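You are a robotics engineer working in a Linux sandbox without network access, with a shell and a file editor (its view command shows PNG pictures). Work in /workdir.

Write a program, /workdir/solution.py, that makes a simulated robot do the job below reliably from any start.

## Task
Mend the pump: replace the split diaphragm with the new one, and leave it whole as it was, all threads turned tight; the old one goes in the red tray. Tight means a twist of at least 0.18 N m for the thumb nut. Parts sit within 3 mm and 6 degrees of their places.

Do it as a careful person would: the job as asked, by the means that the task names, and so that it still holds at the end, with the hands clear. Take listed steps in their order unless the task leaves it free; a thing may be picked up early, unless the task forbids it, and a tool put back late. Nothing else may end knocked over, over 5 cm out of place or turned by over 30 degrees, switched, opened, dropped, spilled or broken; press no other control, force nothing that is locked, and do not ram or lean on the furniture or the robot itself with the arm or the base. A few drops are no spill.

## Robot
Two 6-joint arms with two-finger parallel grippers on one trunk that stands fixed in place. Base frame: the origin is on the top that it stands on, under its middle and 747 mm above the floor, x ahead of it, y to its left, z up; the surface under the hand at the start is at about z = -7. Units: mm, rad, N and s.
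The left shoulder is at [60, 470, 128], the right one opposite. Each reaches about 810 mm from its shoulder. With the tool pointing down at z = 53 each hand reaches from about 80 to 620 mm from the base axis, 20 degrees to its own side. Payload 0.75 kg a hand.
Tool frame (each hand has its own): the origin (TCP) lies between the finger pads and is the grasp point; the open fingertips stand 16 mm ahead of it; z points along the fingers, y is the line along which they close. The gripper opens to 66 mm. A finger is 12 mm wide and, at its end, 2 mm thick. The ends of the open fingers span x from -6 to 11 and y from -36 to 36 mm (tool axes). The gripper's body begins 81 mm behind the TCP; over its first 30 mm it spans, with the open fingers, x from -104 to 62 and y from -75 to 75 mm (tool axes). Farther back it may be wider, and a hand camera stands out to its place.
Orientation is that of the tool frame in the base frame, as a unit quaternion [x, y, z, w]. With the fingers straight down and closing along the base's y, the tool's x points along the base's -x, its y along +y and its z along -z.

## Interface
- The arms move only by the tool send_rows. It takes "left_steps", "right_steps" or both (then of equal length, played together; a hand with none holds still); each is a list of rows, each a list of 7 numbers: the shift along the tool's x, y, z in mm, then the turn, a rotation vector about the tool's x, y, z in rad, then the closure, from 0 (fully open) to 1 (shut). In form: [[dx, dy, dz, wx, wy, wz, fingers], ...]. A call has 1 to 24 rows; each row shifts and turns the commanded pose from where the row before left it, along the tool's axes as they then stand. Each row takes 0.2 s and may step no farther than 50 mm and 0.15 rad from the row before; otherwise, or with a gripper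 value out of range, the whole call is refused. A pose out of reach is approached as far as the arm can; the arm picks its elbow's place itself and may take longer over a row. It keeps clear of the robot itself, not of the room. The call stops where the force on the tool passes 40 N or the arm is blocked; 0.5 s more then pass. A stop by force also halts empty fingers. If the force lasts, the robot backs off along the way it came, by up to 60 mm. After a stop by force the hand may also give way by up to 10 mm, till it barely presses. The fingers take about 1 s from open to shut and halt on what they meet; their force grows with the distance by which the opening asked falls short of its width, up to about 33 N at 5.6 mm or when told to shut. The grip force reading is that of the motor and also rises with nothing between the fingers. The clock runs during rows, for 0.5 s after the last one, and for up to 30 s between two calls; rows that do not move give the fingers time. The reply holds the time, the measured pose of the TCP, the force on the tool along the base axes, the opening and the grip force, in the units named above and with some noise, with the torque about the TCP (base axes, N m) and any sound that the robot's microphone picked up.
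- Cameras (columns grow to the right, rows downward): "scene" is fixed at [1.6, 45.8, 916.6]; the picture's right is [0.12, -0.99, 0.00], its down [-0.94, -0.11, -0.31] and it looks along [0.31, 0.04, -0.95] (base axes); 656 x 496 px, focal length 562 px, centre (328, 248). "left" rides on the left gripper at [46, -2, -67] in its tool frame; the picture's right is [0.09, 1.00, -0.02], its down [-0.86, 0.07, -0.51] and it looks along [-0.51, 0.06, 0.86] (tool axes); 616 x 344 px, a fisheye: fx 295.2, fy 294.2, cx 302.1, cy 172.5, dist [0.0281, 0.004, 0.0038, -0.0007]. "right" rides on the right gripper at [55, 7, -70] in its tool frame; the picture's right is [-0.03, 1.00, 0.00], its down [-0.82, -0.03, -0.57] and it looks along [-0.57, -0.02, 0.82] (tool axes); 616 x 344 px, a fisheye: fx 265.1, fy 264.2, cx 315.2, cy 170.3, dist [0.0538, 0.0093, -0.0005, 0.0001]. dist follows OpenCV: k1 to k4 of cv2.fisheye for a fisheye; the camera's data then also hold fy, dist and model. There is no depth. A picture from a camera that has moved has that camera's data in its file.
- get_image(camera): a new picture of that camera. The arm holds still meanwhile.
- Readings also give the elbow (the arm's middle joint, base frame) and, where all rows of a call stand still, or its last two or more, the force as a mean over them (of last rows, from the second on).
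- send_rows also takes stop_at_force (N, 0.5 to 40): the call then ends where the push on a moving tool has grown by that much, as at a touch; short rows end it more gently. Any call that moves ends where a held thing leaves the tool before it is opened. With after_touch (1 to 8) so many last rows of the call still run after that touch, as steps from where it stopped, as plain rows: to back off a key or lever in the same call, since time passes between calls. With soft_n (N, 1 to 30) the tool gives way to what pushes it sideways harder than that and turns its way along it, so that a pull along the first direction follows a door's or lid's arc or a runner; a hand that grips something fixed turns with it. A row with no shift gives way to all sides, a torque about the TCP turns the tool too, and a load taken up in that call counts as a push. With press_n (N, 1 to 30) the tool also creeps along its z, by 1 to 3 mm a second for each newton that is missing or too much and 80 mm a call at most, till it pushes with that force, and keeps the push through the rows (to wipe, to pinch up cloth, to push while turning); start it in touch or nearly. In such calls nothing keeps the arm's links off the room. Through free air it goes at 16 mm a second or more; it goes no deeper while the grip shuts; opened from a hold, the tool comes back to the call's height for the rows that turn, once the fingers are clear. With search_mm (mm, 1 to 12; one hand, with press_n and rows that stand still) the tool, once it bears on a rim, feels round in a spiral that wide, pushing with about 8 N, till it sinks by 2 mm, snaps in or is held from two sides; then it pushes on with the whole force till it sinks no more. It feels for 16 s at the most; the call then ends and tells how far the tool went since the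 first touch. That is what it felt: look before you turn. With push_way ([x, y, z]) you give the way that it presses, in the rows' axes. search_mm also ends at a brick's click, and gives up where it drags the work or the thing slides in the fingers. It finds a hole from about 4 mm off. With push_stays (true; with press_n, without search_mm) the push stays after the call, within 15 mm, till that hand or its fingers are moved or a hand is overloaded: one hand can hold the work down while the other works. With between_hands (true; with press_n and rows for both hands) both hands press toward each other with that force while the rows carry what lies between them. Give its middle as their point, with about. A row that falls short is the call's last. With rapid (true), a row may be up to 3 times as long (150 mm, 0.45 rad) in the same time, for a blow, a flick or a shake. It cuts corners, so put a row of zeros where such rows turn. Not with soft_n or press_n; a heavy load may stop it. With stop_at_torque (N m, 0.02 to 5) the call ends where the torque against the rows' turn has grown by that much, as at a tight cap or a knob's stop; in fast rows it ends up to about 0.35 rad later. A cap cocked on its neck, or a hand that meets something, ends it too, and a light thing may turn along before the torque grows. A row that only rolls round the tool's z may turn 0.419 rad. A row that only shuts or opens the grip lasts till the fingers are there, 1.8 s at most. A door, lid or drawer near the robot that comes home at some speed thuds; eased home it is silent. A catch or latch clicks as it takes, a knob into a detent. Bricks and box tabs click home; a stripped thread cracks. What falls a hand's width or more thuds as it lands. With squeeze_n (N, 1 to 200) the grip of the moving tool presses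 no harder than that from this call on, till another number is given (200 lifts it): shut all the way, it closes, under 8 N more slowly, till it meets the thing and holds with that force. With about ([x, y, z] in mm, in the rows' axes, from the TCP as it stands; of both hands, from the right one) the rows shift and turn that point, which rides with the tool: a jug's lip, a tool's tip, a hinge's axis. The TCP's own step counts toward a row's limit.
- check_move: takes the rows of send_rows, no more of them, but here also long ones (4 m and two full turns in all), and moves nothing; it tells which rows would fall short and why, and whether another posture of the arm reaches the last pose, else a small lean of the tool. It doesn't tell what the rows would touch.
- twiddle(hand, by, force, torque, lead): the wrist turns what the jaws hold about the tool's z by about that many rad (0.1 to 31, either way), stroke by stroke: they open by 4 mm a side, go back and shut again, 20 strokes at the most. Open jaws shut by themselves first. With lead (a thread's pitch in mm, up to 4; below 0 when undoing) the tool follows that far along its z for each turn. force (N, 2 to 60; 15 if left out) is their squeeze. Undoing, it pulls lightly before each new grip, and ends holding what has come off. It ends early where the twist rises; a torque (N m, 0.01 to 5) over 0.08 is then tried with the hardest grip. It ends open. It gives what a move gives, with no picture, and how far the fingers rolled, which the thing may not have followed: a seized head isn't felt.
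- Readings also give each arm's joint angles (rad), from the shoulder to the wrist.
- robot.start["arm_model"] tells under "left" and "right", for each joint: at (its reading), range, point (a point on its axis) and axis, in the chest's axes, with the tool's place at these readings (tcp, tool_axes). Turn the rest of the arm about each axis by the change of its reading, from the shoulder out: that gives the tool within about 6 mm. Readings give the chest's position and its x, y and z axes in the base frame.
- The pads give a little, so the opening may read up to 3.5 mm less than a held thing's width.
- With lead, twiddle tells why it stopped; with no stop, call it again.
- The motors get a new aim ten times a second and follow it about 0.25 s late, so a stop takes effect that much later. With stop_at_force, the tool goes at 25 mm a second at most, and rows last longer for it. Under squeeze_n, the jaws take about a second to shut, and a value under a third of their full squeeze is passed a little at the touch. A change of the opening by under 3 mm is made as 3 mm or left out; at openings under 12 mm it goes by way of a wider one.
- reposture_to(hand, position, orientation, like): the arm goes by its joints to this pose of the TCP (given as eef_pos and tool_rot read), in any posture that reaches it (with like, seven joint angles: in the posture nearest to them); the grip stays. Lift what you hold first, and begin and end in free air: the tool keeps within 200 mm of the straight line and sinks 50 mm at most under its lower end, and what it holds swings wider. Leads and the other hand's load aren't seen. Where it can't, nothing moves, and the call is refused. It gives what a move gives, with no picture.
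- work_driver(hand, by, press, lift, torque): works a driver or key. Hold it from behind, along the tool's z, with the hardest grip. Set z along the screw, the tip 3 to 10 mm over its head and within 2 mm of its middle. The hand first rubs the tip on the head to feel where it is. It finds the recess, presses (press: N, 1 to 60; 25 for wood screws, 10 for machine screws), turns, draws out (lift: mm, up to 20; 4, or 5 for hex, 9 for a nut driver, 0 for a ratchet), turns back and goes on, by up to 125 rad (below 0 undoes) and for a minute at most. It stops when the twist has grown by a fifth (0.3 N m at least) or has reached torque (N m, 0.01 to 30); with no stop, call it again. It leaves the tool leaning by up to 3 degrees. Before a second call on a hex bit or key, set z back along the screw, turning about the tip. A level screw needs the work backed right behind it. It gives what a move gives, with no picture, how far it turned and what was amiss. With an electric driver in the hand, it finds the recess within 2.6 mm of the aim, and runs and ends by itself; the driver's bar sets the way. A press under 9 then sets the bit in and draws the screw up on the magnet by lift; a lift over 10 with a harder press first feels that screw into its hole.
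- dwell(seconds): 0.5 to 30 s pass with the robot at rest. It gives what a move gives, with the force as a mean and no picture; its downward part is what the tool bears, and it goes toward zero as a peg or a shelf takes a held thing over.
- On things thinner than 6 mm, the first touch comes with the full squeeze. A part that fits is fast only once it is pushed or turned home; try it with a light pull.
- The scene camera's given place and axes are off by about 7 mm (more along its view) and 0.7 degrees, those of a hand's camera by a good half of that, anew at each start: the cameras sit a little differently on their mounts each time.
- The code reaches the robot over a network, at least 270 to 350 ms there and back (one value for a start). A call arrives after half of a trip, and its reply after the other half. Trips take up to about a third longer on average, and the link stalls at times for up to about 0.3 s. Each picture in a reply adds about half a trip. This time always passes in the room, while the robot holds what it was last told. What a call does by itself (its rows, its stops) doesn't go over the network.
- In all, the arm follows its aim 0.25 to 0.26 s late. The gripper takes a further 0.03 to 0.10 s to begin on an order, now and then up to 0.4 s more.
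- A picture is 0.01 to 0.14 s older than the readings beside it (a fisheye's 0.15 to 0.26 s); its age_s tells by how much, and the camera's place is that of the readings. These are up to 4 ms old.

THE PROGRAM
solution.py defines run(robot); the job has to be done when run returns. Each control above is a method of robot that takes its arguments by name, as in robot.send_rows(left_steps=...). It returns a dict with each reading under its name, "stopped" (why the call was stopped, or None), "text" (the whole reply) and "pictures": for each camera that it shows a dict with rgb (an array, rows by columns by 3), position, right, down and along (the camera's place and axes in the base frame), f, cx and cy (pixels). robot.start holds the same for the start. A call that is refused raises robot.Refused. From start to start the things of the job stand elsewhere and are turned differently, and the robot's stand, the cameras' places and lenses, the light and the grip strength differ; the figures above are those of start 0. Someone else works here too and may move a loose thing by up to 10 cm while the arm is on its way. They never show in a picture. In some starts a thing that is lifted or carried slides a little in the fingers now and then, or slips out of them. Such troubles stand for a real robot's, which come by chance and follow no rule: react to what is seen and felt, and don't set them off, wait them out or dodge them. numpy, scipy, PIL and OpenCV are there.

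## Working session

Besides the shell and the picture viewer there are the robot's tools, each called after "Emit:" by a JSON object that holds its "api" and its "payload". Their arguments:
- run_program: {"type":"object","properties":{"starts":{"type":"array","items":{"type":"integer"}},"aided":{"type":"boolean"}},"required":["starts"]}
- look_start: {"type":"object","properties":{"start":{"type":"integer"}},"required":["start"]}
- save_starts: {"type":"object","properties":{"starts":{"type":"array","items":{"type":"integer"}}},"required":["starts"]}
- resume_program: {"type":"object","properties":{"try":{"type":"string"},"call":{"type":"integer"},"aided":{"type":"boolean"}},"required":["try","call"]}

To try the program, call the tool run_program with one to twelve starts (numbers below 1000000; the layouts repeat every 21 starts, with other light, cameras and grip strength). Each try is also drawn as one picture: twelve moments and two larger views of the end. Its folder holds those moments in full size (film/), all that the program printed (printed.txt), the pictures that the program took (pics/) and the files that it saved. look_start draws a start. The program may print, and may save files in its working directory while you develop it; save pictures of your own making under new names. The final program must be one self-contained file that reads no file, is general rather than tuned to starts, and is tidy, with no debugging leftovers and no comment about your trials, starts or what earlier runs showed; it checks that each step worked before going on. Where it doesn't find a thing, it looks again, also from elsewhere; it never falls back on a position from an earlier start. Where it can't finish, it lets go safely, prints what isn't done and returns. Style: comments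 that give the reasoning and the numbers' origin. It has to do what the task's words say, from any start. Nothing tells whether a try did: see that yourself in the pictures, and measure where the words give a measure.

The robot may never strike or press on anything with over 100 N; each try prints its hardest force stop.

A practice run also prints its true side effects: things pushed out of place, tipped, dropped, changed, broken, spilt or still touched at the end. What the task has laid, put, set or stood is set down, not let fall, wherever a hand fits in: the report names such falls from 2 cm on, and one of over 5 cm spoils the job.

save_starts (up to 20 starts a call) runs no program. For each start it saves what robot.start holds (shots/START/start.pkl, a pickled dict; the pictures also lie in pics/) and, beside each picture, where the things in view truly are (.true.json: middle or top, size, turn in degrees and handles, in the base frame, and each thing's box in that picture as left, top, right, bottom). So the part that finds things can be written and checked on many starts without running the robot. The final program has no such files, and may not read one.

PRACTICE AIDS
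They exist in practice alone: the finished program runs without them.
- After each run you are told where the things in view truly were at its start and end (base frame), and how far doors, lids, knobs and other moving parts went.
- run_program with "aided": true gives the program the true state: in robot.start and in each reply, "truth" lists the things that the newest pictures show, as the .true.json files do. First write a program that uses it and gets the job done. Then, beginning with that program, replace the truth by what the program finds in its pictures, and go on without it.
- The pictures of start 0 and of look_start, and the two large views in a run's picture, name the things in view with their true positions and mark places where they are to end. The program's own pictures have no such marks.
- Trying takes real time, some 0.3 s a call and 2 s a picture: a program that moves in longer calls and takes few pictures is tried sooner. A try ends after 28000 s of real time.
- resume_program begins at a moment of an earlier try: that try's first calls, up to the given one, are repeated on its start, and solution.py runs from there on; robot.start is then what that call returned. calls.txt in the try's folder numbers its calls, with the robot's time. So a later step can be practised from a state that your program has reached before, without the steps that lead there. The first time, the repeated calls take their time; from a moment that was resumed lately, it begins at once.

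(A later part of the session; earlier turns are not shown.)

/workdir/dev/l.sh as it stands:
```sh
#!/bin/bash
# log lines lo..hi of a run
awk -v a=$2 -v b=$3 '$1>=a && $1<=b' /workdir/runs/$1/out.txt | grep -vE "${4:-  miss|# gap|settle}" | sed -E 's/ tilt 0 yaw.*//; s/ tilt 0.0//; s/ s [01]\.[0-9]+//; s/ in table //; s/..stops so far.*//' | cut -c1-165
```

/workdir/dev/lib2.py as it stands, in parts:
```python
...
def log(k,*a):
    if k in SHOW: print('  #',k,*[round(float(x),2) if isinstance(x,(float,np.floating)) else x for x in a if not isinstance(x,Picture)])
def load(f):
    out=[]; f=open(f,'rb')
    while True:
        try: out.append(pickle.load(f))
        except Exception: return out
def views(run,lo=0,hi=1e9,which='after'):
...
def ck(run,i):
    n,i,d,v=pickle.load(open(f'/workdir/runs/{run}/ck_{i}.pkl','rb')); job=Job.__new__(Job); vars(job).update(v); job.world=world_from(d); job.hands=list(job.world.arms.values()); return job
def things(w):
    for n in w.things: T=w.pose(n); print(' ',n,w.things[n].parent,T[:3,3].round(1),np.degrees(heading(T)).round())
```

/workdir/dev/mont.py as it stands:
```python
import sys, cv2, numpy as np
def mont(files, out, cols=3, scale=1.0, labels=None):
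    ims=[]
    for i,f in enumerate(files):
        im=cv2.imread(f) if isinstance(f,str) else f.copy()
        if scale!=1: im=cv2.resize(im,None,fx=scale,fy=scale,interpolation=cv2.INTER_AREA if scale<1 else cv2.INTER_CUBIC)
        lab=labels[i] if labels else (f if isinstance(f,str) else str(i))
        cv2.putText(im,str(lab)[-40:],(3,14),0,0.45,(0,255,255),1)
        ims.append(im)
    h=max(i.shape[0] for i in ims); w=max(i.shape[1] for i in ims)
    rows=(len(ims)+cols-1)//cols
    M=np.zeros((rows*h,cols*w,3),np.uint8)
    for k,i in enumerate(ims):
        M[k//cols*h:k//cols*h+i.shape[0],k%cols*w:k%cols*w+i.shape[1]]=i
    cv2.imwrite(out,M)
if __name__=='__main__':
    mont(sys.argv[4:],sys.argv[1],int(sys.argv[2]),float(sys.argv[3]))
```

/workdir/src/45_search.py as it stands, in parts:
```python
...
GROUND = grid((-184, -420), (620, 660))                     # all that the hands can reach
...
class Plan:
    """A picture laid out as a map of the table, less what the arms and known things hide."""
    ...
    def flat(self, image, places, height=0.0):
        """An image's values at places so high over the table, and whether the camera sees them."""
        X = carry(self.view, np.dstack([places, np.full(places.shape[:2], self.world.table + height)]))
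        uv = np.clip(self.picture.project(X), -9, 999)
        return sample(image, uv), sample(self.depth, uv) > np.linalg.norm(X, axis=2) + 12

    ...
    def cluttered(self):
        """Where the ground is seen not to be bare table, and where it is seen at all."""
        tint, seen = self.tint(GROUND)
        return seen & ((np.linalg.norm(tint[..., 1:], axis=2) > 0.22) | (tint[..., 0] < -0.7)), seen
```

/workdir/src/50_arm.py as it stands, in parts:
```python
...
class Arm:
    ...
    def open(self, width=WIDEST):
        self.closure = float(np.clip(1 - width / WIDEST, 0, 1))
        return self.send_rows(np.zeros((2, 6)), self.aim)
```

Emit:
{"api": "run_program", "payload": {"starts": [420,421,422,423,424,425,426,427,428,429,434,439], "aided": true}}

```text
start 420: the program ran to its end; ended at 1954 s after 907 calls; force stops 0; side effects: none; picture: runs/057_start420/film.png
truly, at the start (base frame, mm): air pump middle [225.0, 37.0, 27.0], turned -74.0 degrees; pump cover middle [226.0, 32.0, 27.0], turned -74.0 degrees; new diaphragm middle [301.0, 301.0, 4.0], turned 143.0 degrees; thumb nut middle [208.0, 93.0, 57.0], turned -32.0 degrees; thumb nut middle [244.0, -30.0, 58.0], turned -79.0 degrees; scrap top [379.0, -33.0, -3.0], turned 60.0 degrees; red tray middle [379.0, -33.0, 3.0], turned 60.0 degrees; spares board middle [410.0, 329.0, -3.0], turned -56.0 degrees; air pump leaflet middle [590.0, 83.0, 126.0], turned -101.0 degrees; teal t-shirt middle [295.0, -407.0, 28.0], its own corners (two of the hem, then the upper outer ends) [[305.0, -471.0, -6.0], [271.0, -411.0, -6.0], [329.0, -307.0, -6.0], [338.0, -393.0, -6.0]], the middle of its top edge [319.0, -397.0, 70.0], 17% lying open
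truly, at the end (base frame, mm): air pump middle [223.0, 35.0, 27.0], turned -74.0 degrees; pump cover middle [225.0, 31.0, 27.0], turned -74.0 degrees; thumb nut middle [206.0, 91.0, 56.0], turned -144.0 degrees; thumb nut middle [242.0, -31.0, 56.0], turned 25.0 degrees; split diaphragm middle [385.0, -40.0, 7.0], turned 17.0 degrees; scrap top [379.0, -34.0, -3.0], turned 60.0 degrees; teal t-shirt middle [295.0, -407.0, 28.0], its own corners (two of the hem, then the upper outer ends) [[305.0, -471.0, -6.0], [271.0, -411.0, -6.0], [329.0, -307.0, -6.0], [338.0, -393.0, -6.0]], the middle of its top edge [319.0, -397.0, 70.0], 17% lying open; orange towel middle [527.0, 546.0, 14.0], its own corners [[438.0, 576.0, -6.0], [459.0, 478.0, -6.0], [515.0, 425.0, -4.0], [633.0, 597.0, -6.0]], 23% lying open; spares board middle [410.0, 329.0, -3.0], turned -56.0 degrees; temple leaflet middle [153.0, -945.0, 126.0], turned -103.0 degrees; sponge filter leaflet middle [352.0, -992.0, 126.0], turned -103.0 degrees
737 the far nut is not where it was
The pump is mended, both nuts are tight, and the old diaphragm is in the tray.

start 421: the program ran to its end; ended at 1591 s after 726 calls; force stops 0; side effects: none; picture: runs/057_start421/film.png
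truly, at the start (base frame, mm): air pump middle [193.0, 204.0, 32.0], turned -52.0 degrees; pump cover middle [197.0, 199.0, 33.0], turned -52.0 degrees; new diaphragm middle [204.0, 479.0, 8.0], turned 135.0 degrees; thumb nut middle [156.0, 252.0, 63.0], turned 58.0 degrees; thumb nut middle [238.0, 147.0, 65.0], turned 143.0 degrees; scrap top [213.0, -28.0, 1.0], turned 173.0 degrees; teal t-shirt middle [290.0, -323.0, 32.0], its own corners (two of the hem, then the upper outer ends) [[311.0, -385.0, -2.0], [267.0, -331.0, -2.0], [307.0, -218.0, -2.0], [331.0, -301.0, -2.0]], the middle of its top edge [313.0, -309.0, 74.0], 17% lying open; spares board middle [309.0, 401.0, 1.0], turned -122.0 degrees; orange towel middle [356.0, 656.0, 18.0], its own corners [[263.0, 670.0, -2.0], [300.0, 578.0, -2.0], [364.0, 535.0, 0.0], [452.0, 724.0, -2.0]], 23% lying open; air pump leaflet middle [472.0, 240.0, 130.0], turned -103.0 degrees; sponge filter leaflet middle [447.0, -890.0, 130.0], turned -93.0 degrees
truly, at the end (base frame, mm): air pump middle [210.0, 91.0, 32.0], turned -26.0 degrees; pump cover middle [216.0, 89.0, 33.0], turned -26.0 degrees; thumb nut middle [156.0, 118.0, 63.0], turned -82.0 degrees; thumb nut middle [69.0, -38.0, 3.0], turned -144.0 degrees; split diaphragm middle [219.0, -34.0, 12.0], turned 110.0 degrees; scrap top [213.0, -28.0, 1.0], turned 173.0 degrees; red tray middle [213.0, -28.0, 7.0], turned 173.0 degrees; air pump leaflet middle [472.0, 240.0, 130.0], turned -103.0 degrees; teal t-shirt middle [290.0, -323.0, 32.0], its own corners (two of the hem, then the upper outer ends) [[311.0, -385.0, -2.0], [267.0, -331.0, -2.0], [307.0, -218.0, -2.0], [331.0, -301.0, -2.0]], the middle of its top edge [313.0, -309.0, 74.0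], 17% lying open; temple leaflet middle [243.0, -878.0, 130.0], turned -93.0 degrees; spares board middle [309.0, 401.0, 1.0], turned -122.0 degrees; sponge filter leaflet middle [447.0, -890.0, 130.0], turned -93.0 degrees
632 the far nut slipped out of the fingers
658 the right hand can't get at the far nut
675 the right hand can't get at the far nut
692 the right hand can't get at the far nut
709 the right hand can't get at the far nut
726 the right hand can't get at the far nut
halted

start 422: the program ran to its end; ended at 1899 s after 848 calls; force stops 0; side effects: none; picture: runs/057_start422/film.png
truly, at the start (base frame, mm): 
truly, at the end (base frame, mm): 
The pump is mended, both nuts are tight, and the old diaphragm is in the tray.

start 423: the program ran to its end; ended at 1616 s after 731 calls; force stops 0; side effects: none; picture: runs/057_start423/film.png
truly, at the start (base frame, mm): air pump middle [290.0, 70.0, 28.0], turned -164.0 degrees; pump cover middle [284.0, 69.0, 28.0], turned -164.0 degrees; new diaphragm middle [310.0, 224.0, 5.0], turned 176.0 degrees; thumb nut middle [346.0, 86.0, 58.0], turned -70.0 degrees; thumb nut middle [223.0, 51.0, 58.0], turned 131.0 degrees; scrap top [299.0, -142.0, -2.0], turned -5.0 degrees; air pump leaflet middle [522.0, -106.0, 127.0], turned -105.0 degrees; red tray middle [299.0, -142.0, 4.0], turned -5.0 degrees; spares board middle [503.0, 204.0, -2.0], turned 46.0 degrees; orange towel middle [509.0, 469.0, 15.0], its own corners [[420.0, 495.0, -5.0], [443.0, 399.0, -5.0], [501.0, 348.0, -3.0], [614.0, 523.0, -5.0]], 23% lying open
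truly, at the end (base frame, mm): air pump middle [289.0, 75.0, 28.0], turned -158.0 degrees; pump cover middle [284.0, 73.0, 28.0], turned -158.0 degrees; thumb nut middle [343.0, 97.0, 57.0], turned 127.0 degrees; thumb nut middle [224.0, 48.0, 57.0], turned -55.0 degrees; split diaphragm middle [300.0, -134.0, 8.0], turned -21.0 degrees; scrap top [300.0, -143.0, -2.0], turned -5.0 degrees; teal t-shirt middle [308.0, -492.0, 29.0], its own corners (two of the hem, then the upper outer ends) [[321.0, -555.0, -5.0], [284.0, -497.0, -5.0], [340.0, -390.0, -5.0], [352.0, -476.0, -5.0]], the middle of its top edge [333.0, -480.0, 71.0], 17% lying open; orange towel middle [509.0, 469.0, 15.0], its own corners [[420.0, 495.0, -5.0], [443.0, 399.0, -5.0], [501.0, 348.0, -3.0], [614.0, 523.0, -5.0]], 23% lying open
196 something is in the way of the right hand
The pump is mended, both nuts are tight, and the old diaphragm is in the tray.

start 424: the program ran to its end; ended at 1585 s after 734 calls; force stops 0; side effects: none; picture: runs/057_start424/film.png
truly, at the start (base frame, mm): air pump middle [333.0, 75.0, 33.0], turned -81.0 degrees; pump cover middle [334.0, 68.0, 34.0], turned -81.0 degrees; new diaphragm middle [366.0, 321.0, 14.0], turned 157.0 degrees; thumb nut middle [323.0, 139.0, 67.0], turned 104.0 degrees; thumb nut middle [345.0, -3.0, 69.0], turned -66.0 degrees; scrap top [386.0, -107.0, -1.0], turned -65.0 degrees; air pump leaflet middle [522.0, 223.0, 128.0], turned -81.0 degrees; red tray middle [386.0, -107.0, 6.0], turned -65.0 degrees; spares board middle [309.0, 310.0, 0.0], turned -64.0 degrees; teal t-shirt middle [446.0, -388.0, 31.0], its own corners (two of the hem, then the upper outer ends) [[482.0, -443.0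, -3.0], [426.0, -402.0, -3.0], [437.0, -282.0, -3.0], [480.0, -357.0, -3.0]], the middle of its top edge [464.0, -369.0, 72.0], 17% lying open; orange towel middle [270.0, 577.0, 17.0], its own corners [[177.0, 568.0, -3.0], [235.0, 487.0, -4.0], [308.0, 462.0, -2.0], [346.0, 667.0, -4.0]], 23% lying open
truly, at the end (base frame, mm): air pump middle [328.0, 78.0, 33.0], turned -82.0 degrees; pump cover middle [329.0, 71.0, 34.0], turned -82.0 degrees; thumb nut middle [320.0, 143.0, 67.0], turned 21.0 degrees; thumb nut middle [339.0, 0.0, 67.0], turned 130.0 degrees; split diaphragm middle [376.0, -85.0, 11.0], turned 26.0 degrees; scrap top [386.0, -107.0, -1.0], turned -65.0 degrees; orange towel middle [270.0, 577.0, 17.0], its own corners [[177.0, 568.0, -3.0], [235.0, 487.0, -4.0], [308.0, 462.0, -2.0], [346.0, 667.0, -4.0]], 23% lying open; teal t-shirt middle [446.0, -388.0, 31.0], its own corners (two of the hem, then the upper outer ends) [[482.0, -443.0, -3.0], [426.0, -402.0, -3.0], [437.0, -282.0, -3.0], [480.0, -357.0, -3.0]], the middle of its top edge [464.0, -369.0, 72.0], 17% lying open; spares board middle [309.0, 310.0, 0.0], turned -64.0 degrees
The pump is mended, both nuts are tight, and the old diaphragm is in the tray.

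start 425: the program ran to its end; ended at 1831 s after 835 calls; force stops 0; side effects: none; picture: runs/057_start425/film.png
truly, at the start (base frame, mm): air pump middle [341.0, 102.0, 32.0], turned -87.0 degrees; pump cover middle [341.0, 96.0, 32.0], turned -87.0 degrees; new diaphragm middle [243.0, 258.0, 18.0], turned -120.0 degrees; thumb nut middle [338.0, 159.0, 62.0], turned 1.0 degrees; thumb nut middle [345.0, 33.0, 61.0], turned -87.0 degrees; scrap top [310.0, -89.0, 2.0], turned -39.0 degrees; red tray middle [310.0, -89.0, 9.0], turned -39.0 degrees; air pump leaflet middle [547.0, 4.0, 131.0], turned -69.0 degrees; spares board middle [225.0, 289.0, 3.0], turned -95.0 degrees; orange towel middle [306.0, 533.0, 19.0], its own corners [[213.0, 524.0, -1.0], [271.0, 443.0, -1.0], [344.0, 418.0, 1.0], [382.0, 623.0, -1.0]], 23% lying open; teal t-shirt middle [487.0, -431.0, 33.0], its own corners (two of the hem, then the upper outer ends) [[523.0, -485.0, 0.0], [467.0, -445.0, 0.0], [477.0, -325.0, 0.0], [521.0, -400.0, -1.0]], the middle of its top edge [505.0, -412.0, 75.0], 17% lying open
truly, at the end (base frame, mm): air pump middle [338.0, 102.0, 32.0], turned -87.0 degrees; pump cover middle [339.0, 97.0, 32.0], turned -87.0 degrees; thumb nut middle [335.0, 160.0, 61.0], turned 84.0 degrees; thumb nut middle [341.0, 33.0, 61.0], turned 163.0 degrees; split diaphragm middle [314.0, -90.0, 13.0], turned -131.0 degrees; scrap top [310.0, -90.0, 2.0], turned -39.0 degrees; orange towel middle [306.0, 533.0, 19.0], its own corners [[213.0, 524.0, -1.0], [271.0, 443.0, -1.0], [344.0, 418.0, 1.0], [382.0, 623.0, -1.0]], 23% lying open; teal t-shirt middle [487.0, -431.0, 33.0], its own corners (two of the hem, then the upper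 outer ends) [[523.0, -485.0, 0.0], [467.0, -445.0, 0.0], [477.0, -325.0, 0.0], [521.0, -400.0, -1.0]], the middle of its top edge [505.0, -412.0, 75.0], 17% lying open; spares board middle [224.0, 288.0, 3.0], turned -95.0 degrees
The pump is mended, both nuts are tight, and the old diaphragm is in the tray.

start 426: the program ran to its end; ended at 1638 s after 749 calls; force stops 0; side effects: none; picture: runs/057_start426/film.png
truly, at the start (base frame, mm): 
truly, at the end (base frame, mm): 
The pump is mended, both nuts are tight, and the old diaphragm is in the tray.

start 427: the program ran to its end; ended at 1776 s after 796 calls; force stops 0; side effects: none; picture: runs/057_start427/film.png
truly, at the start (base frame, mm): air pump middle [265.0, 68.0, 27.0], turned -103.0 degrees; pump cover middle [263.0, 62.0, 27.0], turned -103.0 degrees; new diaphragm middle [302.0, 238.0, 4.0], turned -36.0 degrees; thumb nut middle [278.0, 125.0, 57.0], turned -103.0 degrees; thumb nut middle [249.0, 0.0, 58.0], turned -40.0 degrees; scrap top [281.0, -104.0, -3.0], turned -86.0 degrees; red tray middle [281.0, -104.0, 3.0], turned -86.0 degrees; air pump leaflet middle [467.0, -25.0, 126.0], turned -96.0 degrees; spares board middle [204.0, 292.0, -3.0], turned -75.0 degrees; teal t-shirt middle [288.0, -443.0, 28.0], its own corners (two of the hem, then the upper outer ends) [[312.0, -503.0, -6.0], [266.0, -452.0, -6.0], [300.0, -337.0, -6.0], [328.0, -419.0, -6.0]], the middle of its top edge [310.0, -427.0, 70.0], 17% lying open; orange towel middle [306.0, 538.0, 14.0], its own corners [[213.0, 548.0, -6.0], [254.0, 458.0, -6.0], [321.0, 418.0, -4.0], [399.0, 612.0, -6.0]], 23% lying open
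truly, at the end (base frame, mm): air pump middle [257.0, 67.0, 27.0], turned -101.0 degrees; pump cover middle [255.0, 60.0, 27.0], turned -101.0 degrees; thumb nut middle [269.0, 125.0, 57.0], turned 143.0 degrees; thumb nut middle [243.0, -2.0, 57.0], turned -79.0 degrees; split diaphragm middle [283.0, -100.0, 7.0], turned -71.0 degrees; scrap top [281.0, -103.0, -3.0], turned -86.0 degrees; orange towel middle [306.0, 538.0, 14.0], its own corners [[213.0, 548.0, -6.0], [254.0, 458.0, -6.0], [321.0, 418.0, -4.0], [399.0, 612.0, -6.0]], 23% lying open; teal t-shirt middle [288.0, -443.0, 28.0], its own corners (two of the hem, then the upper outer ends) [[312.0, -503.0, -6.0], [266.0, -452.0, -6.0], [300.0, -337.0, -6.0], [328.0, -419.0, -6.0]], the middle of its top edge [310.0, -427.0, 70.0], 17% lying open; spares board middle [204.0, 292.0, -3.0], turned -75.0 degrees; temple leaflet middle [268.0, -999.0, 126.0], turned -91.0 degrees
The pump is mended, both nuts are tight, and the old diaphragm is in the tray.

start 428: the program ran to its end; ended at 427 s after 183 calls; force stops 6, the hardest at 61 N; side effects: none; picture: runs/057_start428/film.png
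truly, at the start (base frame, mm): air pump middle [332.0, 339.0, 25.0], turned -95.0 degrees; pump cover middle [331.0, 333.0, 26.0], turned -95.0 degrees; new diaphragm middle [185.0, 330.0, 11.0], turned -173.0 degrees; thumb nut middle [337.0, 397.0, 55.0], turned -95.0 degrees; thumb nut middle [326.0, 270.0, 56.0], turned -163.0 degrees; scrap top [229.0, 9.0, -4.0], turned 56.0 degrees; teal t-shirt middle [251.0, -331.0, 27.0], its own corners (two of the hem, then the upper outer ends) [[273.0, -392.0, -7.0], [228.0, -339.0, -7.0], [268.0, -226.0, -7.0], [292.0, -309.0, -7.0]], the middle of its top edge [274.0, -316.0, 69.0], 17% lying open; spares board middle [211.0, 354.0, -4.0], turned -90.0 degrees; air pump leaflet middle [467.0, 138.0, 125.0], turned -96.0 degrees; orange towel middle [313.0, 648.0, 13.0], its own corners [[220.0, 662.0, -7.0], [257.0, 570.0, -7.0], [322.0, 527.0, -5.0], [409.0, 717.0, -7.0]], 23% lying open; sponge filter leaflet middle [411.0, -897.0, 125.0], turned -93.0 degrees
truly, at the end (base frame, mm): air pump middle [201.0, 133.0, 25.0], turned -160.0 degrees; pump cover middle [196.0, 131.0, 26.0], turned -160.0 degrees; new diaphragm middle [185.0, 330.0, 11.0], turned -173.0 degrees; thumb nut middle [60.0, 213.0, -2.0], turned -127.0 degrees; thumb nut middle [136.0, 110.0, 56.0], turned 131.0 degrees; scrap top [229.0, 9.0, -4.0], turned 56.0 degrees; orange towel middle [313.0, 648.0, 13.0], its own corners [[220.0, 662.0, -7.0], [257.0, 570.0, -7.0], [322.0, 527.0, -5.0], [409.0, 717.0, -7.0]], 23% lying open; teal t-shirt middle [251.0, -331.0, 27.0], its own corners (two of the hem, then the upper outer ends) [[273.0, -392.0, -7.0], [228.0, -339.0, -7.0], [268.0, -226.0, -7.0], [292.0, -309.0, -7.0]], the middle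 of its top edge [274.0, -316.0, 69.0], 17% lying open; spares board middle [211.0, 354.0, -4.0], turned -90.0 degrees
178 the right arm was stopped: stopped in row 13 (right hand): the force on the tool passed its limit at 61 N (the readings are from after the stop); the commanded pose is now the measured one
179 the right arm was stopped: stopped in row 8 (right hand): the force on the tool passed its limit at 40 N (the readings are from after the stop); the commanded pose is now the measured one
180 the right arm was stopped: stopped in row 5 (right hand): the force on the tool passed its limit at 40 N (the readings are from after the stop); the commanded pose is now the measured one
181 the right arm was stopped: stopped in row 5 (right hand): the force on the tool passed its limit at 40 N (the readings are from after the stop); the commanded pose is now the measured one
182 the right arm was stopped: stopped in row 4 (right hand): the force on the tool passed its limit at 42 N (the readings are from after the stop); the commanded pose is now the measured one
183 the right arm was stopped: stopped in row 4 (right hand): the force on the tool passed its limit at 54 N (the readings are from after the stop); the commanded pose is now the measured one
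halted

start 429: the program ran to its end; ended at 4910 s after 2105 calls; force stops 0; side effects: none; picture: runs/057_start429/film.png
truly, at the start (base frame, mm): air pump middle [159.0, 75.0, 36.0], turned -80.0 degrees; pump cover middle [160.0, 69.0, 36.0], turned -80.0 degrees; new diaphragm middle [195.0, 264.0, 18.0], turned 99.0 degrees; thumb nut middle [147.0, 140.0, 69.0], turned -80.0 degrees; thumb nut middle [172.0, -2.0, 70.0], turned -153.0 degrees; scrap top [257.0, -109.0, 1.0], turned 35.0 degrees; air pump leaflet middle [468.0, 150.0, 130.0], turned -78.0 degrees; red tray middle [257.0, -109.0, 8.0], turned 35.0 degrees; spares board middle [210.0, 258.0, 2.0], turned -104.0 degrees; orange towel middle [297.0, 515.0, 19.0], its own corners [[204.0, 517.0, -2.0], [252.0, 430.0, -2.0], [322.0, 397.0, 0.0], [383.0, 597.0, -2.0]], 23% lying open
truly, at the end (base frame, mm): air pump middle [158.0, 75.0, 36.0], turned -80.0 degrees; pump cover middle [159.0, 69.0, 36.0], turned -79.0 degrees; new diaphragm middle [195.0, 264.0, 18.0], turned 99.0 degrees; thumb nut middle [59.0, 346.0, 11.0], turned 113.0 degrees; thumb nut middle [172.0, -2.0, 70.0], turned -153.0 degrees; scrap top [257.0, -109.0, 1.0], turned 35.0 degrees; orange towel middle [297.0, 515.0, 19.0], its own corners [[204.0, 517.0, -2.0], [252.0, 430.0, -2.0], [322.0, 397.0, 0.0], [383.0, 597.0, -2.0]], 23% lying open; red tray middle [257.0, -109.0, 8.0], turned 35.0 degrees; teal t-shirt middle [367.0, -463.0, 32.0], its own corners (two of the hem, then the upper outer ends) [[397.0, -521.0, -1.0], [346.0, -474.0, -1.0], [370.0, -357.0, -1.0], [405.0, -436.0, -2.0]], the middle of its top edge [388.0, -446.0, 74.0], 17% lying open; air pump leaflet middle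 [468.0, 150.0, 130.0], turned -78.0 degrees; spares board middle [210.0, 258.0, 2.0], turned -104.0 degrees
175 the near nut slipped out of the fingers
563 the near nut is nowhere to be seen
949 the near nut is nowhere to be seen
1341 the near nut is nowhere to be seen
1722 the near nut is nowhere to be seen
2105 the near nut is nowhere to be seen
halted

start 434: the program ran to its end; ended at 1537 s after 690 calls; force stops 0; side effects: none; picture: runs/057_start434/film.png
truly, at the start (base frame, mm): air pump middle [226.0, 153.0, 36.0], turned -14.0 degrees; pump cover middle [232.0, 151.0, 37.0], turned -14.0 degrees; new diaphragm middle [317.0, 283.0, 11.0], turned 115.0 degrees; thumb nut middle [165.0, 169.0, 70.0], turned 167.0 degrees; thumb nut middle [299.0, 134.0, 70.0], turned 175.0 degrees; scrap top [301.0, -56.0, 4.0], turned -102.0 degrees; red tray middle [301.0, -56.0, 10.0], turned -102.0 degrees; air pump leaflet middle [491.0, 198.0, 133.0], turned -86.0 degrees; spares board middle [198.0, 357.0, 4.0], turned -141.0 degrees; orange towel middle [343.0, 593.0, 21.0], its own corners [[250.0, 604.0, 1.0], [290.0, 513.0, 1.0], [357.0, 473.0, 3.0], [437.0, 666.0, 1.0]], 23% lying open; teal t-shirt middle [316.0, -387.0, 35.0], its own corners (two of the hem, then the upper outer ends) [[339.0, -448.0, 1.0], [293.0, -396.0, 1.0], [329.0, -282.0, 1.0], [355.0, -364.0, 1.0]], the middle of its top edge [338.0, -372.0, 77.0], 17% lying open
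truly, at the end (base frame, mm): air pump middle [224.0, 155.0, 36.0], turned -17.0 degrees; pump cover middle [230.0, 153.0, 37.0], turned -16.0 degrees; thumb nut middle [163.0, 173.0, 69.0], turned -54.0 degrees; thumb nut middle [296.0, 133.0, 69.0], turned 33.0 degrees; split diaphragm middle [309.0, -63.0, 15.0], turned 19.0 degrees; scrap top [301.0, -56.0, 4.0], turned -102.0 degrees; orange towel middle [343.0, 593.0, 21.0], its own corners [[250.0, 604.0, 1.0], [290.0, 513.0, 1.0], [357.0, 473.0, 3.0], [437.0, 666.0, 1.0]], 23% lying open; teal t-shirt middle [316.0, -387.0, 35.0], its own corners (two of the hem, then the upper outer ends) [[339.0, -448.0, 1.0], [293.0, -396.0, 1.0], [329.0, -282.0, 1.0], [355.0, -364.0, 1.0]], the middle of its top edge [338.0, -372.0, 77.0], 17% lying open; spares board middle [198.0, 357.0, 4.0], turned -141.0 degrees; temple leaflet middle [290.0, -943.0, 133.0], turned -91.0 degrees; sponge filter leaflet middle [495.0, -947.0, 133.0], turned -91.0 degrees
The pump is mended, both nuts are tight, and the old diaphragm is in the tray.

start 439: the program ran to its end; ended at 1572 s after 709 calls; force stops 0; side effects: none; picture: runs/057_start439/film.png
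truly, at the start (base frame, mm): air pump middle [223.0, 130.0, 33.0], turned -80.0 degrees; pump cover middle [224.0, 124.0, 34.0], turned -80.0 degrees; new diaphragm middle [404.0, 409.0, 8.0], turned -175.0 degrees; thumb nut middle [212.0, 191.0, 65.0], turned -80.0 degrees; thumb nut middle [236.0, 57.0, 66.0], turned -25.0 degrees; scrap top [262.0, -49.0, 1.0], turned -93.0 degrees; teal t-shirt middle [292.0, -340.0, 32.0], its own corners (two of the hem, then the upper outer ends) [[310.0, -403.0, -2.0], [269.0, -347.0, -2.0], [315.0, -236.0, -1.0], [334.0, -320.0, -2.0]], the middle of its top edge [315.0, -327.0, 74.0], 17% lying open; spares board middle [241.0, 409.0, 1.0], turned 45.0 degrees; air pump leaflet middle [542.0, 182.0, 130.0], turned -98.0 degrees; orange towel middle [409.0, 634.0, 18.0], its own corners [[317.0, 653.0, -2.0], [349.0, 559.0, -2.0], [411.0, 513.0, 0.0], [508.0, 697.0, -2.0]], 23% lying open
truly, at the end (base frame, mm): air pump middle [217.0, 136.0, 33.0], turned -81.0 degrees; pump cover middle [218.0, 132.0, 34.0], turned -80.0 degrees; thumb nut middle [207.0, 198.0, 65.0], turned 170.0 degrees; thumb nut middle [229.0, 63.0, 65.0], turned -44.0 degrees; split diaphragm middle [262.0, -53.0, 12.0], turned -125.0 degrees; scrap top [262.0, -49.0, 1.0], turned -93.0 degrees; orange towel middle [409.0, 634.0, 18.0], its own corners [[317.0, 653.0, -2.0], [349.0, 559.0, -2.0], [411.0, 513.0, 0.0], [508.0, 697.0, -2.0]], 23% lying open; spares board middle [241.0, 409.0, 1.0], turned 45.0 degrees; teal t-shirt middle [292.0, -340.0, 32.0], its own corners (two of the hem, then the upper outer ends) [[310.0, -403.0, -2.0], [269.0, -347.0, -2.0], [315.0, -236.0, -1.0], [334.0, -320.0, -2.0]], the middle of its top edge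 [315.0, -327.0, 74.0], 17% lying open; temple leaflet middle [216.0, -891.0, 130.0], turned -96.0 degrees; sponge filter leaflet middle [420.0, -914.0, 130.0], turned -96.0 degrees
The pump is mended, both nuts are tight, and the old diaphragm is in the tray.
```

```bash
cd /workdir; bash dev/l.sh 057_start428 168 183 | cut -c1-170; echo; bash dev/l.sh 057_start421 622 633; echo;  bash dev/l.sh 057_start429 166 176; echo; bash dev/l.sh 057_start423 186 198; ls runs/057_start428/film
```

```text
168 393.1s l move<set_down 10 [ 59.5 210.4  17.9] F [0.3 0.2 2.9] Mz -0.06 w 21.9   
169 395.0s l sink<touch_down 5 [ 59.9 213.2  11.2] F [0.8 3.5 0.8] Mz -0.03 w 21.9   
170 396.9s l sink<touch_down 5 [ 60.  213.3  11. ] F [ 0.5  3.4 10.4] Mz 0.02 w 21.9   
170 # ground -0.68
171 398.8s l press<set_down 5 [ 60.  213.3  11. ] F [-0.4 -2.1  0.7] Mz -0.05 w 21.9   
172 400.3s l open<set_down 2 [ 60.6 213.3  11. ] F [ 1.3 -2.6  0.2] Mz 0.04 w 38.9   
173 402.5s l move<back_off 7 [ 58.2 213.   55.5] F [ 1.6  0.5 -3.2] Mz 0.02 w 38.9   
174    see near nut 0.91 |u| 0.2 at [ 60.3 213.5  -6.7] yaw -89.7 | err [0.3 0.5 1.4]
174 ## STEP 3 take the far nut off t 402.5 cpu 38
174 # team far nut left 43.07 35.68 2.36 0.0 0.8 [-52.2  11.2  56.9]
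174 # team far nut left 43.07 35.68 2.36 0.0 0.8 [-52.2  11.2  56.9]
175 411.9s l go<rest 24 [263.5 575.  225. ] F [ 0.2  0.2 -5.5] Mz 0.0 w 38.9   
176 413.2s l go<rest 2 [262.4 576.3 225.6] F [-1.1 -0.3 -4.2] Mz 0.02 w 38.9   
177 414.4s r open<reach_for 2 [ 259.8 -577.4  238.1] F [ 4.5 -1.3  0.9] Mz 0.0 w 0.0   
178 417.8s r go<reach_for 24 [ 449.1 -258.7  241.7] F [5.2 5.7 4.6] Mz 0.07 w 0.0  stopped in row 13 (right hand): the force on the tool passed its limit at 61 N (th
178 # FAILED the right arm was stopped: stopped in row 13 (right hand): the force on the tool passed its limit at 61 N (the readings are from after the stop); the co
179 420.1s r move<back_off 8 [ 436.8 -282.5  275.9] F [4.1 0.1 2. ] Mz 0.07 w 0.0  stopped in row 8 (right hand): the force on the tool passed its limit at 40 N (the
179 # FAILED the right arm was stopped: stopped in row 8 (right hand): the force on the tool passed its limit at 40 N (the readings are from after the stop); the com
180 421.9s r move<back_off 8 [ 430.2 -288.   279.4] F [6.6 1.2 4.2] Mz 0.04 w 0.0  stopped in row 5 (right hand): the force on the tool passed its limit at 40 N (the
180 # FAILED the right arm was stopped: stopped in row 5 (right hand): the force on the tool passed its limit at 40 N (the readings are from after the stop); the com
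181 423.5s r move<back_off 8 [ 425.9 -291.5  285. ] F [7.1 0.7 7.5] Mz -0.16 w 0.0  stopped in row 5 (right hand): the force on the tool passed its limit at 40 N (th
181 # FAILED the right arm was stopped: stopped in row 5 (right hand): the force on the tool passed its limit at 40 N (the readings are from after the stop); the com
182 425.2s r move<back_off 8 [ 419.6 -294.5  291.8] F [ 0.7 -0.4  7.3] Mz -0.51 w 0.0  stopped in row 4 (right hand): the force on the tool passed its limit at 42 N 
182 # FAILED the right arm was stopped: stopped in row 4 (right hand): the force on the tool passed its limit at 42 N (the readings are from after the stop); the com
183 426.7s r move<back_off 8 [ 414.7 -295.8  296.8] F [3.  1.1 7.8] Mz -0.36 w 0.0  stopped in row 4 (right hand): the force on the tool passed its limit at 54 N (th
183 # FAILED the right arm was stopped: stopped in row 4 (right hand): the force on the tool passed its limit at 54 N (the readings are from after the stop); the com
183 ## END t 426.7 cpu 41

622 1322.4s l go<reach_for 7 [111.4 -11.7  86.2] F [-0.4 -1.1  0.7] Mz 0.07 w 40.7   
623    see far nut 0.97 |u| 1.8 at [111.3 -11.8  -3.6] yaw 30.0 | err [-2.7 -0.8 -0.2]
624 1325.1s l move<reach_for 7 [112.  -12.2  37.7] F [-0.9 -3.2  1.6] Mz -0.03 w 40.7   
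625    see far nut 0.99 |u| 1.1 at [111.2 -11.9  -3.6] yaw 30.0 | err [-2.8 -0.9 -0.2]
626 1327.7s l move<reach_for 6 [112.4 -11.   14.5] F [ 0.6 -0.9  1.3] Mz -0.01 w 40.7   
628 1331.6s l open<pinch 2 [111.3 -12.8  15.7] F [ 0.  -1.9  1.6] Mz 0.0 w 22.8   
629 1334.8s l move<lift 11 [111.2 -12.5  40.2] F [ 0.4  1.9 -4.6] Mz 0.0 w 22.8   
630    see far nut 1.00 |u| 1.4 at [110.6 -12.6  20.4] yaw -45.0 tilt 0.4 in left [ 0.5 -0.  20.1] | err [-3.4 -1.6 -1.2]
631 1336.6s l move<draw_clear 3 [111.2 -13.1  40.9] F [ 0.6 -9.8 -1.2] Mz 0.0 w 22.8   
632 1338.6s l go<come_over 24 [110.5 -11.1  97.5] F [ 0.8 -4.2  2.3] Mz 0.01 w 0.0  stopped in row 5 (left hand): the held thing left the tool; the commanded pose is
632 # FAILED the far nut slipped out of the fingers
633 1341.0s l move<back_off 8 [110.  -10.5 158.3] F [ 0.3 -3.7 -1.7] Mz -0.02 w 0.0   

166 372.9s l open<pinch 2 [139.3 139.8  88.2] F [ 0.6 -4.   3. ] Mz 0.05 w 25.5 hold 19.8  
167 376.6s l roll<turn 10 [139.4 140.1  88.3] F [-0.1  3.3  4.6] Mz -0.09 w 25.5 hold 18.8  
168 378.5s l open<strokes 2 [139.1 140.1  88.2] F [-0.8 -1.6  1.4] Mz -0.01 w 42.5 hold 20.5  
169 380.5s l roll<strokes 6 [139.4 139.6  88.2] F [ 0.7 -1.8  2. ] Mz -0.02 w 42.5 hold 20.5  
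170    see near nut 0.92 |u| 0.5 at [139.5 139.5  69. ] yaw -79.5 in pump [-68.    0.   66.4] | err [-5.5 -0.5  0.9]
170    see far nut nan |u| 0.5 at [165.7  -2.8  63.8] yaw -79.5 in pump [67.9 -0.  61.5] | err [-6.3 -0.8  0.7]
170    see cover 1.00 |u| 1.9 at [152.2  68.7  11.1] yaw -79.4 in pump [ 0.  0. 12.] | err [-5.8 -0.3  1.3]
170 # spin 45.9 2.3 5.07
171 382.8s l open<pinch 2 [139.5 139.6  88.2] F [ 1.7 -4.   3. ] Mz 0.02 w 24.8 hold 18.9  
172 385.7s l roll<turn 10 [139.5 140.3  88.2] F [0.5 1.9 5.7] Mz -0.07 w 24.8 hold 19.0  
173 388.2s l move<lift 8 [137.8 141.7 102.2] F [ 0.1  0.1 -4. ] Mz -0.02 w 24.8 hold 18.6  
174    see near nut 1.00 |u| 0.3 at [138.2 141.5  82.3] yaw -103.2 tilt 0.3 in left [-0.1  0.  19.6] | err [-5.8  0.5  0.2]
174    see far nut 1.00 |u| 0.6 at [165.9  -1.1  63.8] yaw -79.2 in pump [67.9 -0.  61.5] | err [-6.1  0.9  0.7]
174    see cover 0.94 |u| 1.3 at [152.7  68.8  11.1] yaw -79.3 in pump [ 0.  0. 12.] | err [-5.3 -0.2  1.4]
175 391.1s l move<draw_clear 3 [136.9 142.1 104.6] F [ 0.5 -2.3  1.1] Mz 0.03 w 0.0 hold 2.0 stopped in row 3 (left hand): the held thing left the tool; the commande
175 # FAILED the near nut slipped out of the fingers
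176 393.6s l move<back_off 8 [137.2 141.3 162.9] F [ 2.4 -3.  -3.2] Mz -0.01 w 0.0   

186 442.1s r roll<strokes 14 [230.1  51.6  74.6] F [0.9 2.9 1.9] Mz -0.05 w 39.7 hold 19.3  
187    see far nut 0.91 |u| 0.3 at [230.   51.1  57.7] yaw -162.3 in pump [68.  -0.  65.7] | err [6.  3.1 2.8]
187    see cover 0.93 |u| 1.4 at [290.8  70.3   7.3] yaw -162.1 in pump [ 0.  0. 12.] | err [5.8 3.3 2.5]
188 # spin 22.0 5.5 4.53
189 446.8s r open<pinch 2 [229.7  50.9  77.6] F [ 2.8 11.4  6.7] Mz 0.04 w 22.2 hold 16.9  
190 452.6s r roll<turn 23 [229.9  51.   78.3] F [0.1 0.4 6.2] Mz -0.05 w 22.2 hold 18.2  
191 454.4s r open<strokes 2 [230.1  51.   78.2] F [3.  8.9 1.8] Mz 0.07 w 39.3 hold 18.8  
192 458.1s r roll<strokes 14 [229.8  50.4  75.2] F [-2.1 -3.6 -0.1] Mz 0.03 w 39.3 hold 18.4  
193    see far nut 0.91 |u| 0.3 at [229.8  51.2  58.3] yaw -162.3 in pump [68.  -0.  66.3] | err [5.8 3.2 2.4]
193    see cover 0.92 |u| 1.1 at [290.6  70.4   7.2] yaw -162.2 in pump [ 0.  0. 12.] | err [5.6 3.4 2.4]
196 # FAILED something is in the way of the right hand
197 468.5s r move<back_off 8 [229.   52.1 131.8] F [ -4.5 -14.9  -5.5] Mz 0.01 w 39.3 hold 17.2  
198 470.4s l press<back_off 5 [348.3 102.1  65.7] F [ 3.8 -2.3  1.1] Mz -0.1 w 0.0   
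00_0s.png
01_23s.png
02_43s.png
03_75s.png
04_101s.png
05_124s.png
06_148s.png
07_192s.png
08_240s.png
09_301s.png
10_362s.png
11_427s.png
```

```bash
cd /workdir && cat > /tmp/a.py <<'E'
exec(open('/workdir/dev/lib2.py').read())
job=ck('057_start428',3); w=job.world; things(w)
L=load('/workdir/runs/057_start428/log.pkl')
for n,kw,r in L:
    if n=='send_rows' and 177<=r['n']<=183:
        print(r['n'],np.round(r['right_eef_pos'],1),np.round(r['right_joint angles'],2),np.round(r['right_elbow']))
        if r['n']==178: print(np.round(kw['right_steps'],2)[:16]); print(r['text'])
E
python3 /tmp/a.py
```

```text
  stand table [ 0.   0.  -6.7] 0.0
  leaflet table [376.  152.   -6.7] -98.0
  tray table [232.   18.   -6.7] -122.0
  old diaphragm pump [204.3 136.3  13.8] -160.0
  new diaphragm table [182.4 331.7   2. ] -90.0
  lever pump [204.3 136.3  25. ] -160.0
  keeper pump [235.8 148.   32.4] -160.0
  cover pump [196.4 133.4   4.4] -160.0
  pump table [196.4 133.4  -6.7] -160.0
  near nut table [ 60.3 213.5  -6.7] -90.0
  far nut pump [137.1 111.4  50.5] -160.0
177 [ 249.4 -580.   233.6] [-0.49 -0.47  0.    2.   -0.04  1.6   0.07] [ -12. -431.  423.]
178 [ 445.1 -263.7  231. ] [0.32 0.12 0.   1.47 0.38 1.37 0.31] [ 149. -440.  419.]
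[[-22.65  27.38   0.19  -0.05  -0.02  -0.06   1.  ]
 [-18.23  28.94   1.63  -0.05  -0.01  -0.06   1.  ]
 [-16.7   31.64   3.25  -0.05  -0.01  -0.06   1.  ]
 [-14.94  34.2    5.04  -0.05  -0.    -0.06   1.  ]
 [-12.97  36.58   6.99  -0.05   0.    -0.06   1.  ]
 [-10.78  38.76   9.09  -0.05   0.01  -0.06   1.  ]
 [ -8.39  40.72  11.33  -0.05   0.01  -0.06   1.  ]
 [ -5.8   42.43  13.71  -0.05   0.02  -0.05   1.  ]
 [ -3.04  43.88  16.19  -0.05   0.02  -0.05   1.  ]
 [ -0.11  45.03  18.78  -0.05   0.03  -0.05   1.  ]
 [  1.48  22.94  10.73  -0.03   0.02  -0.02   1.  ]
 [  0.75  22.69  11.32  -0.03   0.02  -0.02   1.  ]
 [  3.09  23.2   12.1   -0.02   0.02  -0.02   1.  ]
 [  2.32  22.96  12.72  -0.02   0.02  -0.02   1.  ]
 [  4.75  23.29  13.51  -0.02   0.02  -0.02   1.  ]
 [  3.94  23.06  14.16  -0.02   0.02  -0.02   1.  ]]
clock: 417.8
left_eef_pos: [272.8, 569.6, 226.0]
left_tool_rot: [-0.245, 0.968, -0.053, -0.005]
left_contact_force: [-1.5, 0.5, 0.1]
left_wrist_torque: [-0.06, 0.04, -0.01]
left_grip_width: 38.9
left_gripper_force: 0.1
left_joint angles: [-0.522, -0.387, 0.0, 1.97, 0.098, 1.599, -0.026]
left_elbow: [9.9, 441.0, 428.1]
right_eef_pos: [445.1, -263.7, 231.0]
right_tool_rot: [0.015, 0.978, 0.207, 0.026]
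right_contact_force: [5.2, 5.7, 4.6]
right_wrist_torque: [-0.3, -0.2, 0.07]
right_grip_width: 0.0
right_gripper_force: 0.0
right_joint angles: [0.325, 0.117, 0.0, 1.473, 0.38, 1.368, 0.311]
right_elbow: [149.1, -440.1, 419.1]
right joints allow a turn about the tool's z of: [2.618, -3.316]
chest position: [-0.0, -0.1, 128.0]
chest axes: [[1.0, 0.0001, 0.0001], [-0.0001, 1.0, 0.0], [-0.0001, 0.0, 1.0]]
stops so far: 1, the hardest at 61 N
stopped in row 13 (right hand): the force on the tool passed its limit at 61 N (the readings are from after the stop); the commanded pose is now the measured one
179 [ 433.4 -287.7  265.7] [0.28 0.1  0.   1.37 0.38 1.56 0.37] [ 146. -446.  420.]
180 [ 426.9 -293.3  269.6] [0.26 0.13 0.   1.31 0.38 1.67 0.39] [ 155. -444.  418.]
181 [ 422.7 -296.7  275.6] [0.26 0.17 0.   1.25 0.39 1.76 0.42] [ 165. -442.  414.]
182 [ 416.6 -299.6  282.7] [0.26 0.19 0.   1.19 0.4  1.86 0.46] [ 172. -441.  411.]
183 [ 411.9 -300.7  288. ] [0.26 0.22 0.   1.15 0.41 1.93 0.49] [ 179. -439.  408.]
```

View /workdir/runs/057_start428/film/11_427s.png

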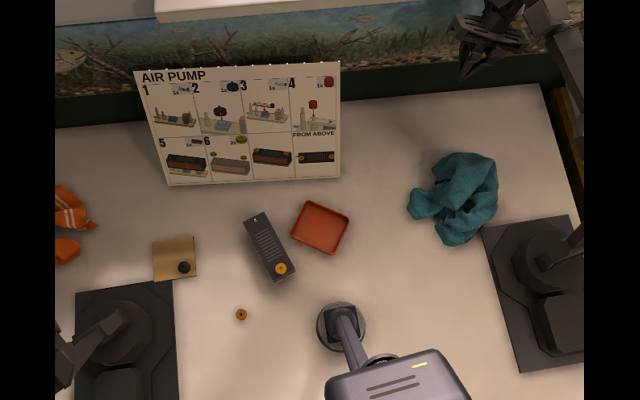

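```bash
cd /workdir && python3 -c "
import cv2; im=cv2.imread('runs/057_start428/film.png'); print(im.shape); h=im.shape[0]; cv2.imwrite('view/a.jpg',im[int(h*0.58):])"; ls runs/057_start428/pics | tr '\n' ' '
```

```text
(1000, 1280, 3)
000_left.json 000_left.png 000_right.json 000_right.png 000_scene.json 000_scene.png 004_scene.json 004_scene.png 007_left.json 007_left.png 009_scene.json 009_scene.png 011_left.json 011_left.png 014_left.json 014_left.png 016_left.json 016_left.png 019_left.json 019_left.png 021_left.json 021_left.png 024_left.json 024_left.png 026_left.json 026_left.png 029_left.json 029_left.png 030_scene.json 030_scene.png 036_left.json 036_left.png 039_left.json 039_left.png 044_left.json 044_left.png 048_left.json 048_left.png 057_left.json 057_left.png 062_scene.json 062_scene.png 064_right.json 064_right.png 067_right.json 067_right.png 069_right.json 069_right.png 072_right.json 072_right.png 074_right.json 074_right.png 076_right.json 076_right.png 079_right.json 079_right.png 082_right.json 082_right.png 087_left.json 087_left.png 090_left.json 090_left.png 092_left.json 092_left.png 098_right.json 098_right.png 101_right.json 101_right.png 108_left.json 108_left.png 110_left.json 110_left.png 115_left.json 115_left.png 121_left.json 121_left.png 129_left.json 129_left.png 134_left.json 134_left.png 140_left.json 140_left.png 146_left.json 146_left.png 152_left.json 152_left.png 158_left.json 158_left.png 164_left.json 164_left.png 169_left.json 169_left.png 175_left.json 175_left.png 182_left.json 182_left.png 187_left.json 187_left.png 192_left.json 192_left.png 195_scene.json 195_scene.png 200_left.json 200_left.png 208_left.json 208_left.png 
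```

View /workdir/view/a.jpg

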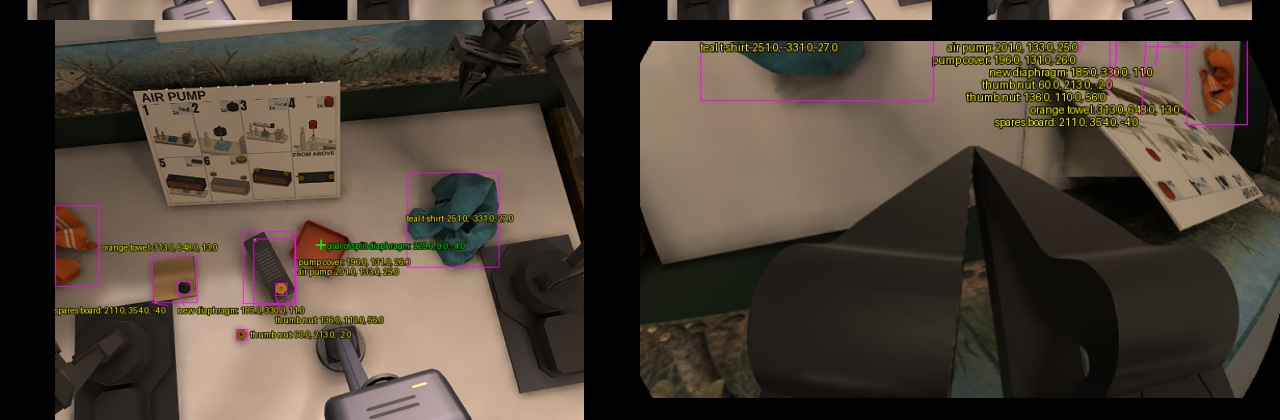

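```bash
cd /workdir && cat > /tmp/a.py <<'E'
exec(open('/workdir/dev/lib2.py').read())
ims=[]
for k in (420,421,422,423,424,425,426,427,428,429,434,439):
    V=views(f'057_start{k}',0,8,'after'); p=[p for p in V.values() if p.name=='scene'][0]; w=ck(f'057_start{k}',1).world
    P=Plan(w,p); im,seen=P.flat(P.rgb,GROUND); cl,seen=P.cluttered()
    im=im*(0.4+0.6*seen[...,None]); im[cl]=im[cl]*0.7+[60,0,0]
    ims.append(cv2.resize(np.ascontiguousarray(im[::-1,::-1,::-1]).astype(np.uint8),None,fx=.7,fy=.7))
cv2.imwrite('/workdir/view/a.jpg',np.vstack([np.hstack(ims[i:i+4]) for i in (0,4,8)]))
E
python3 /tmp/a.py
```

```text
(no output)
```

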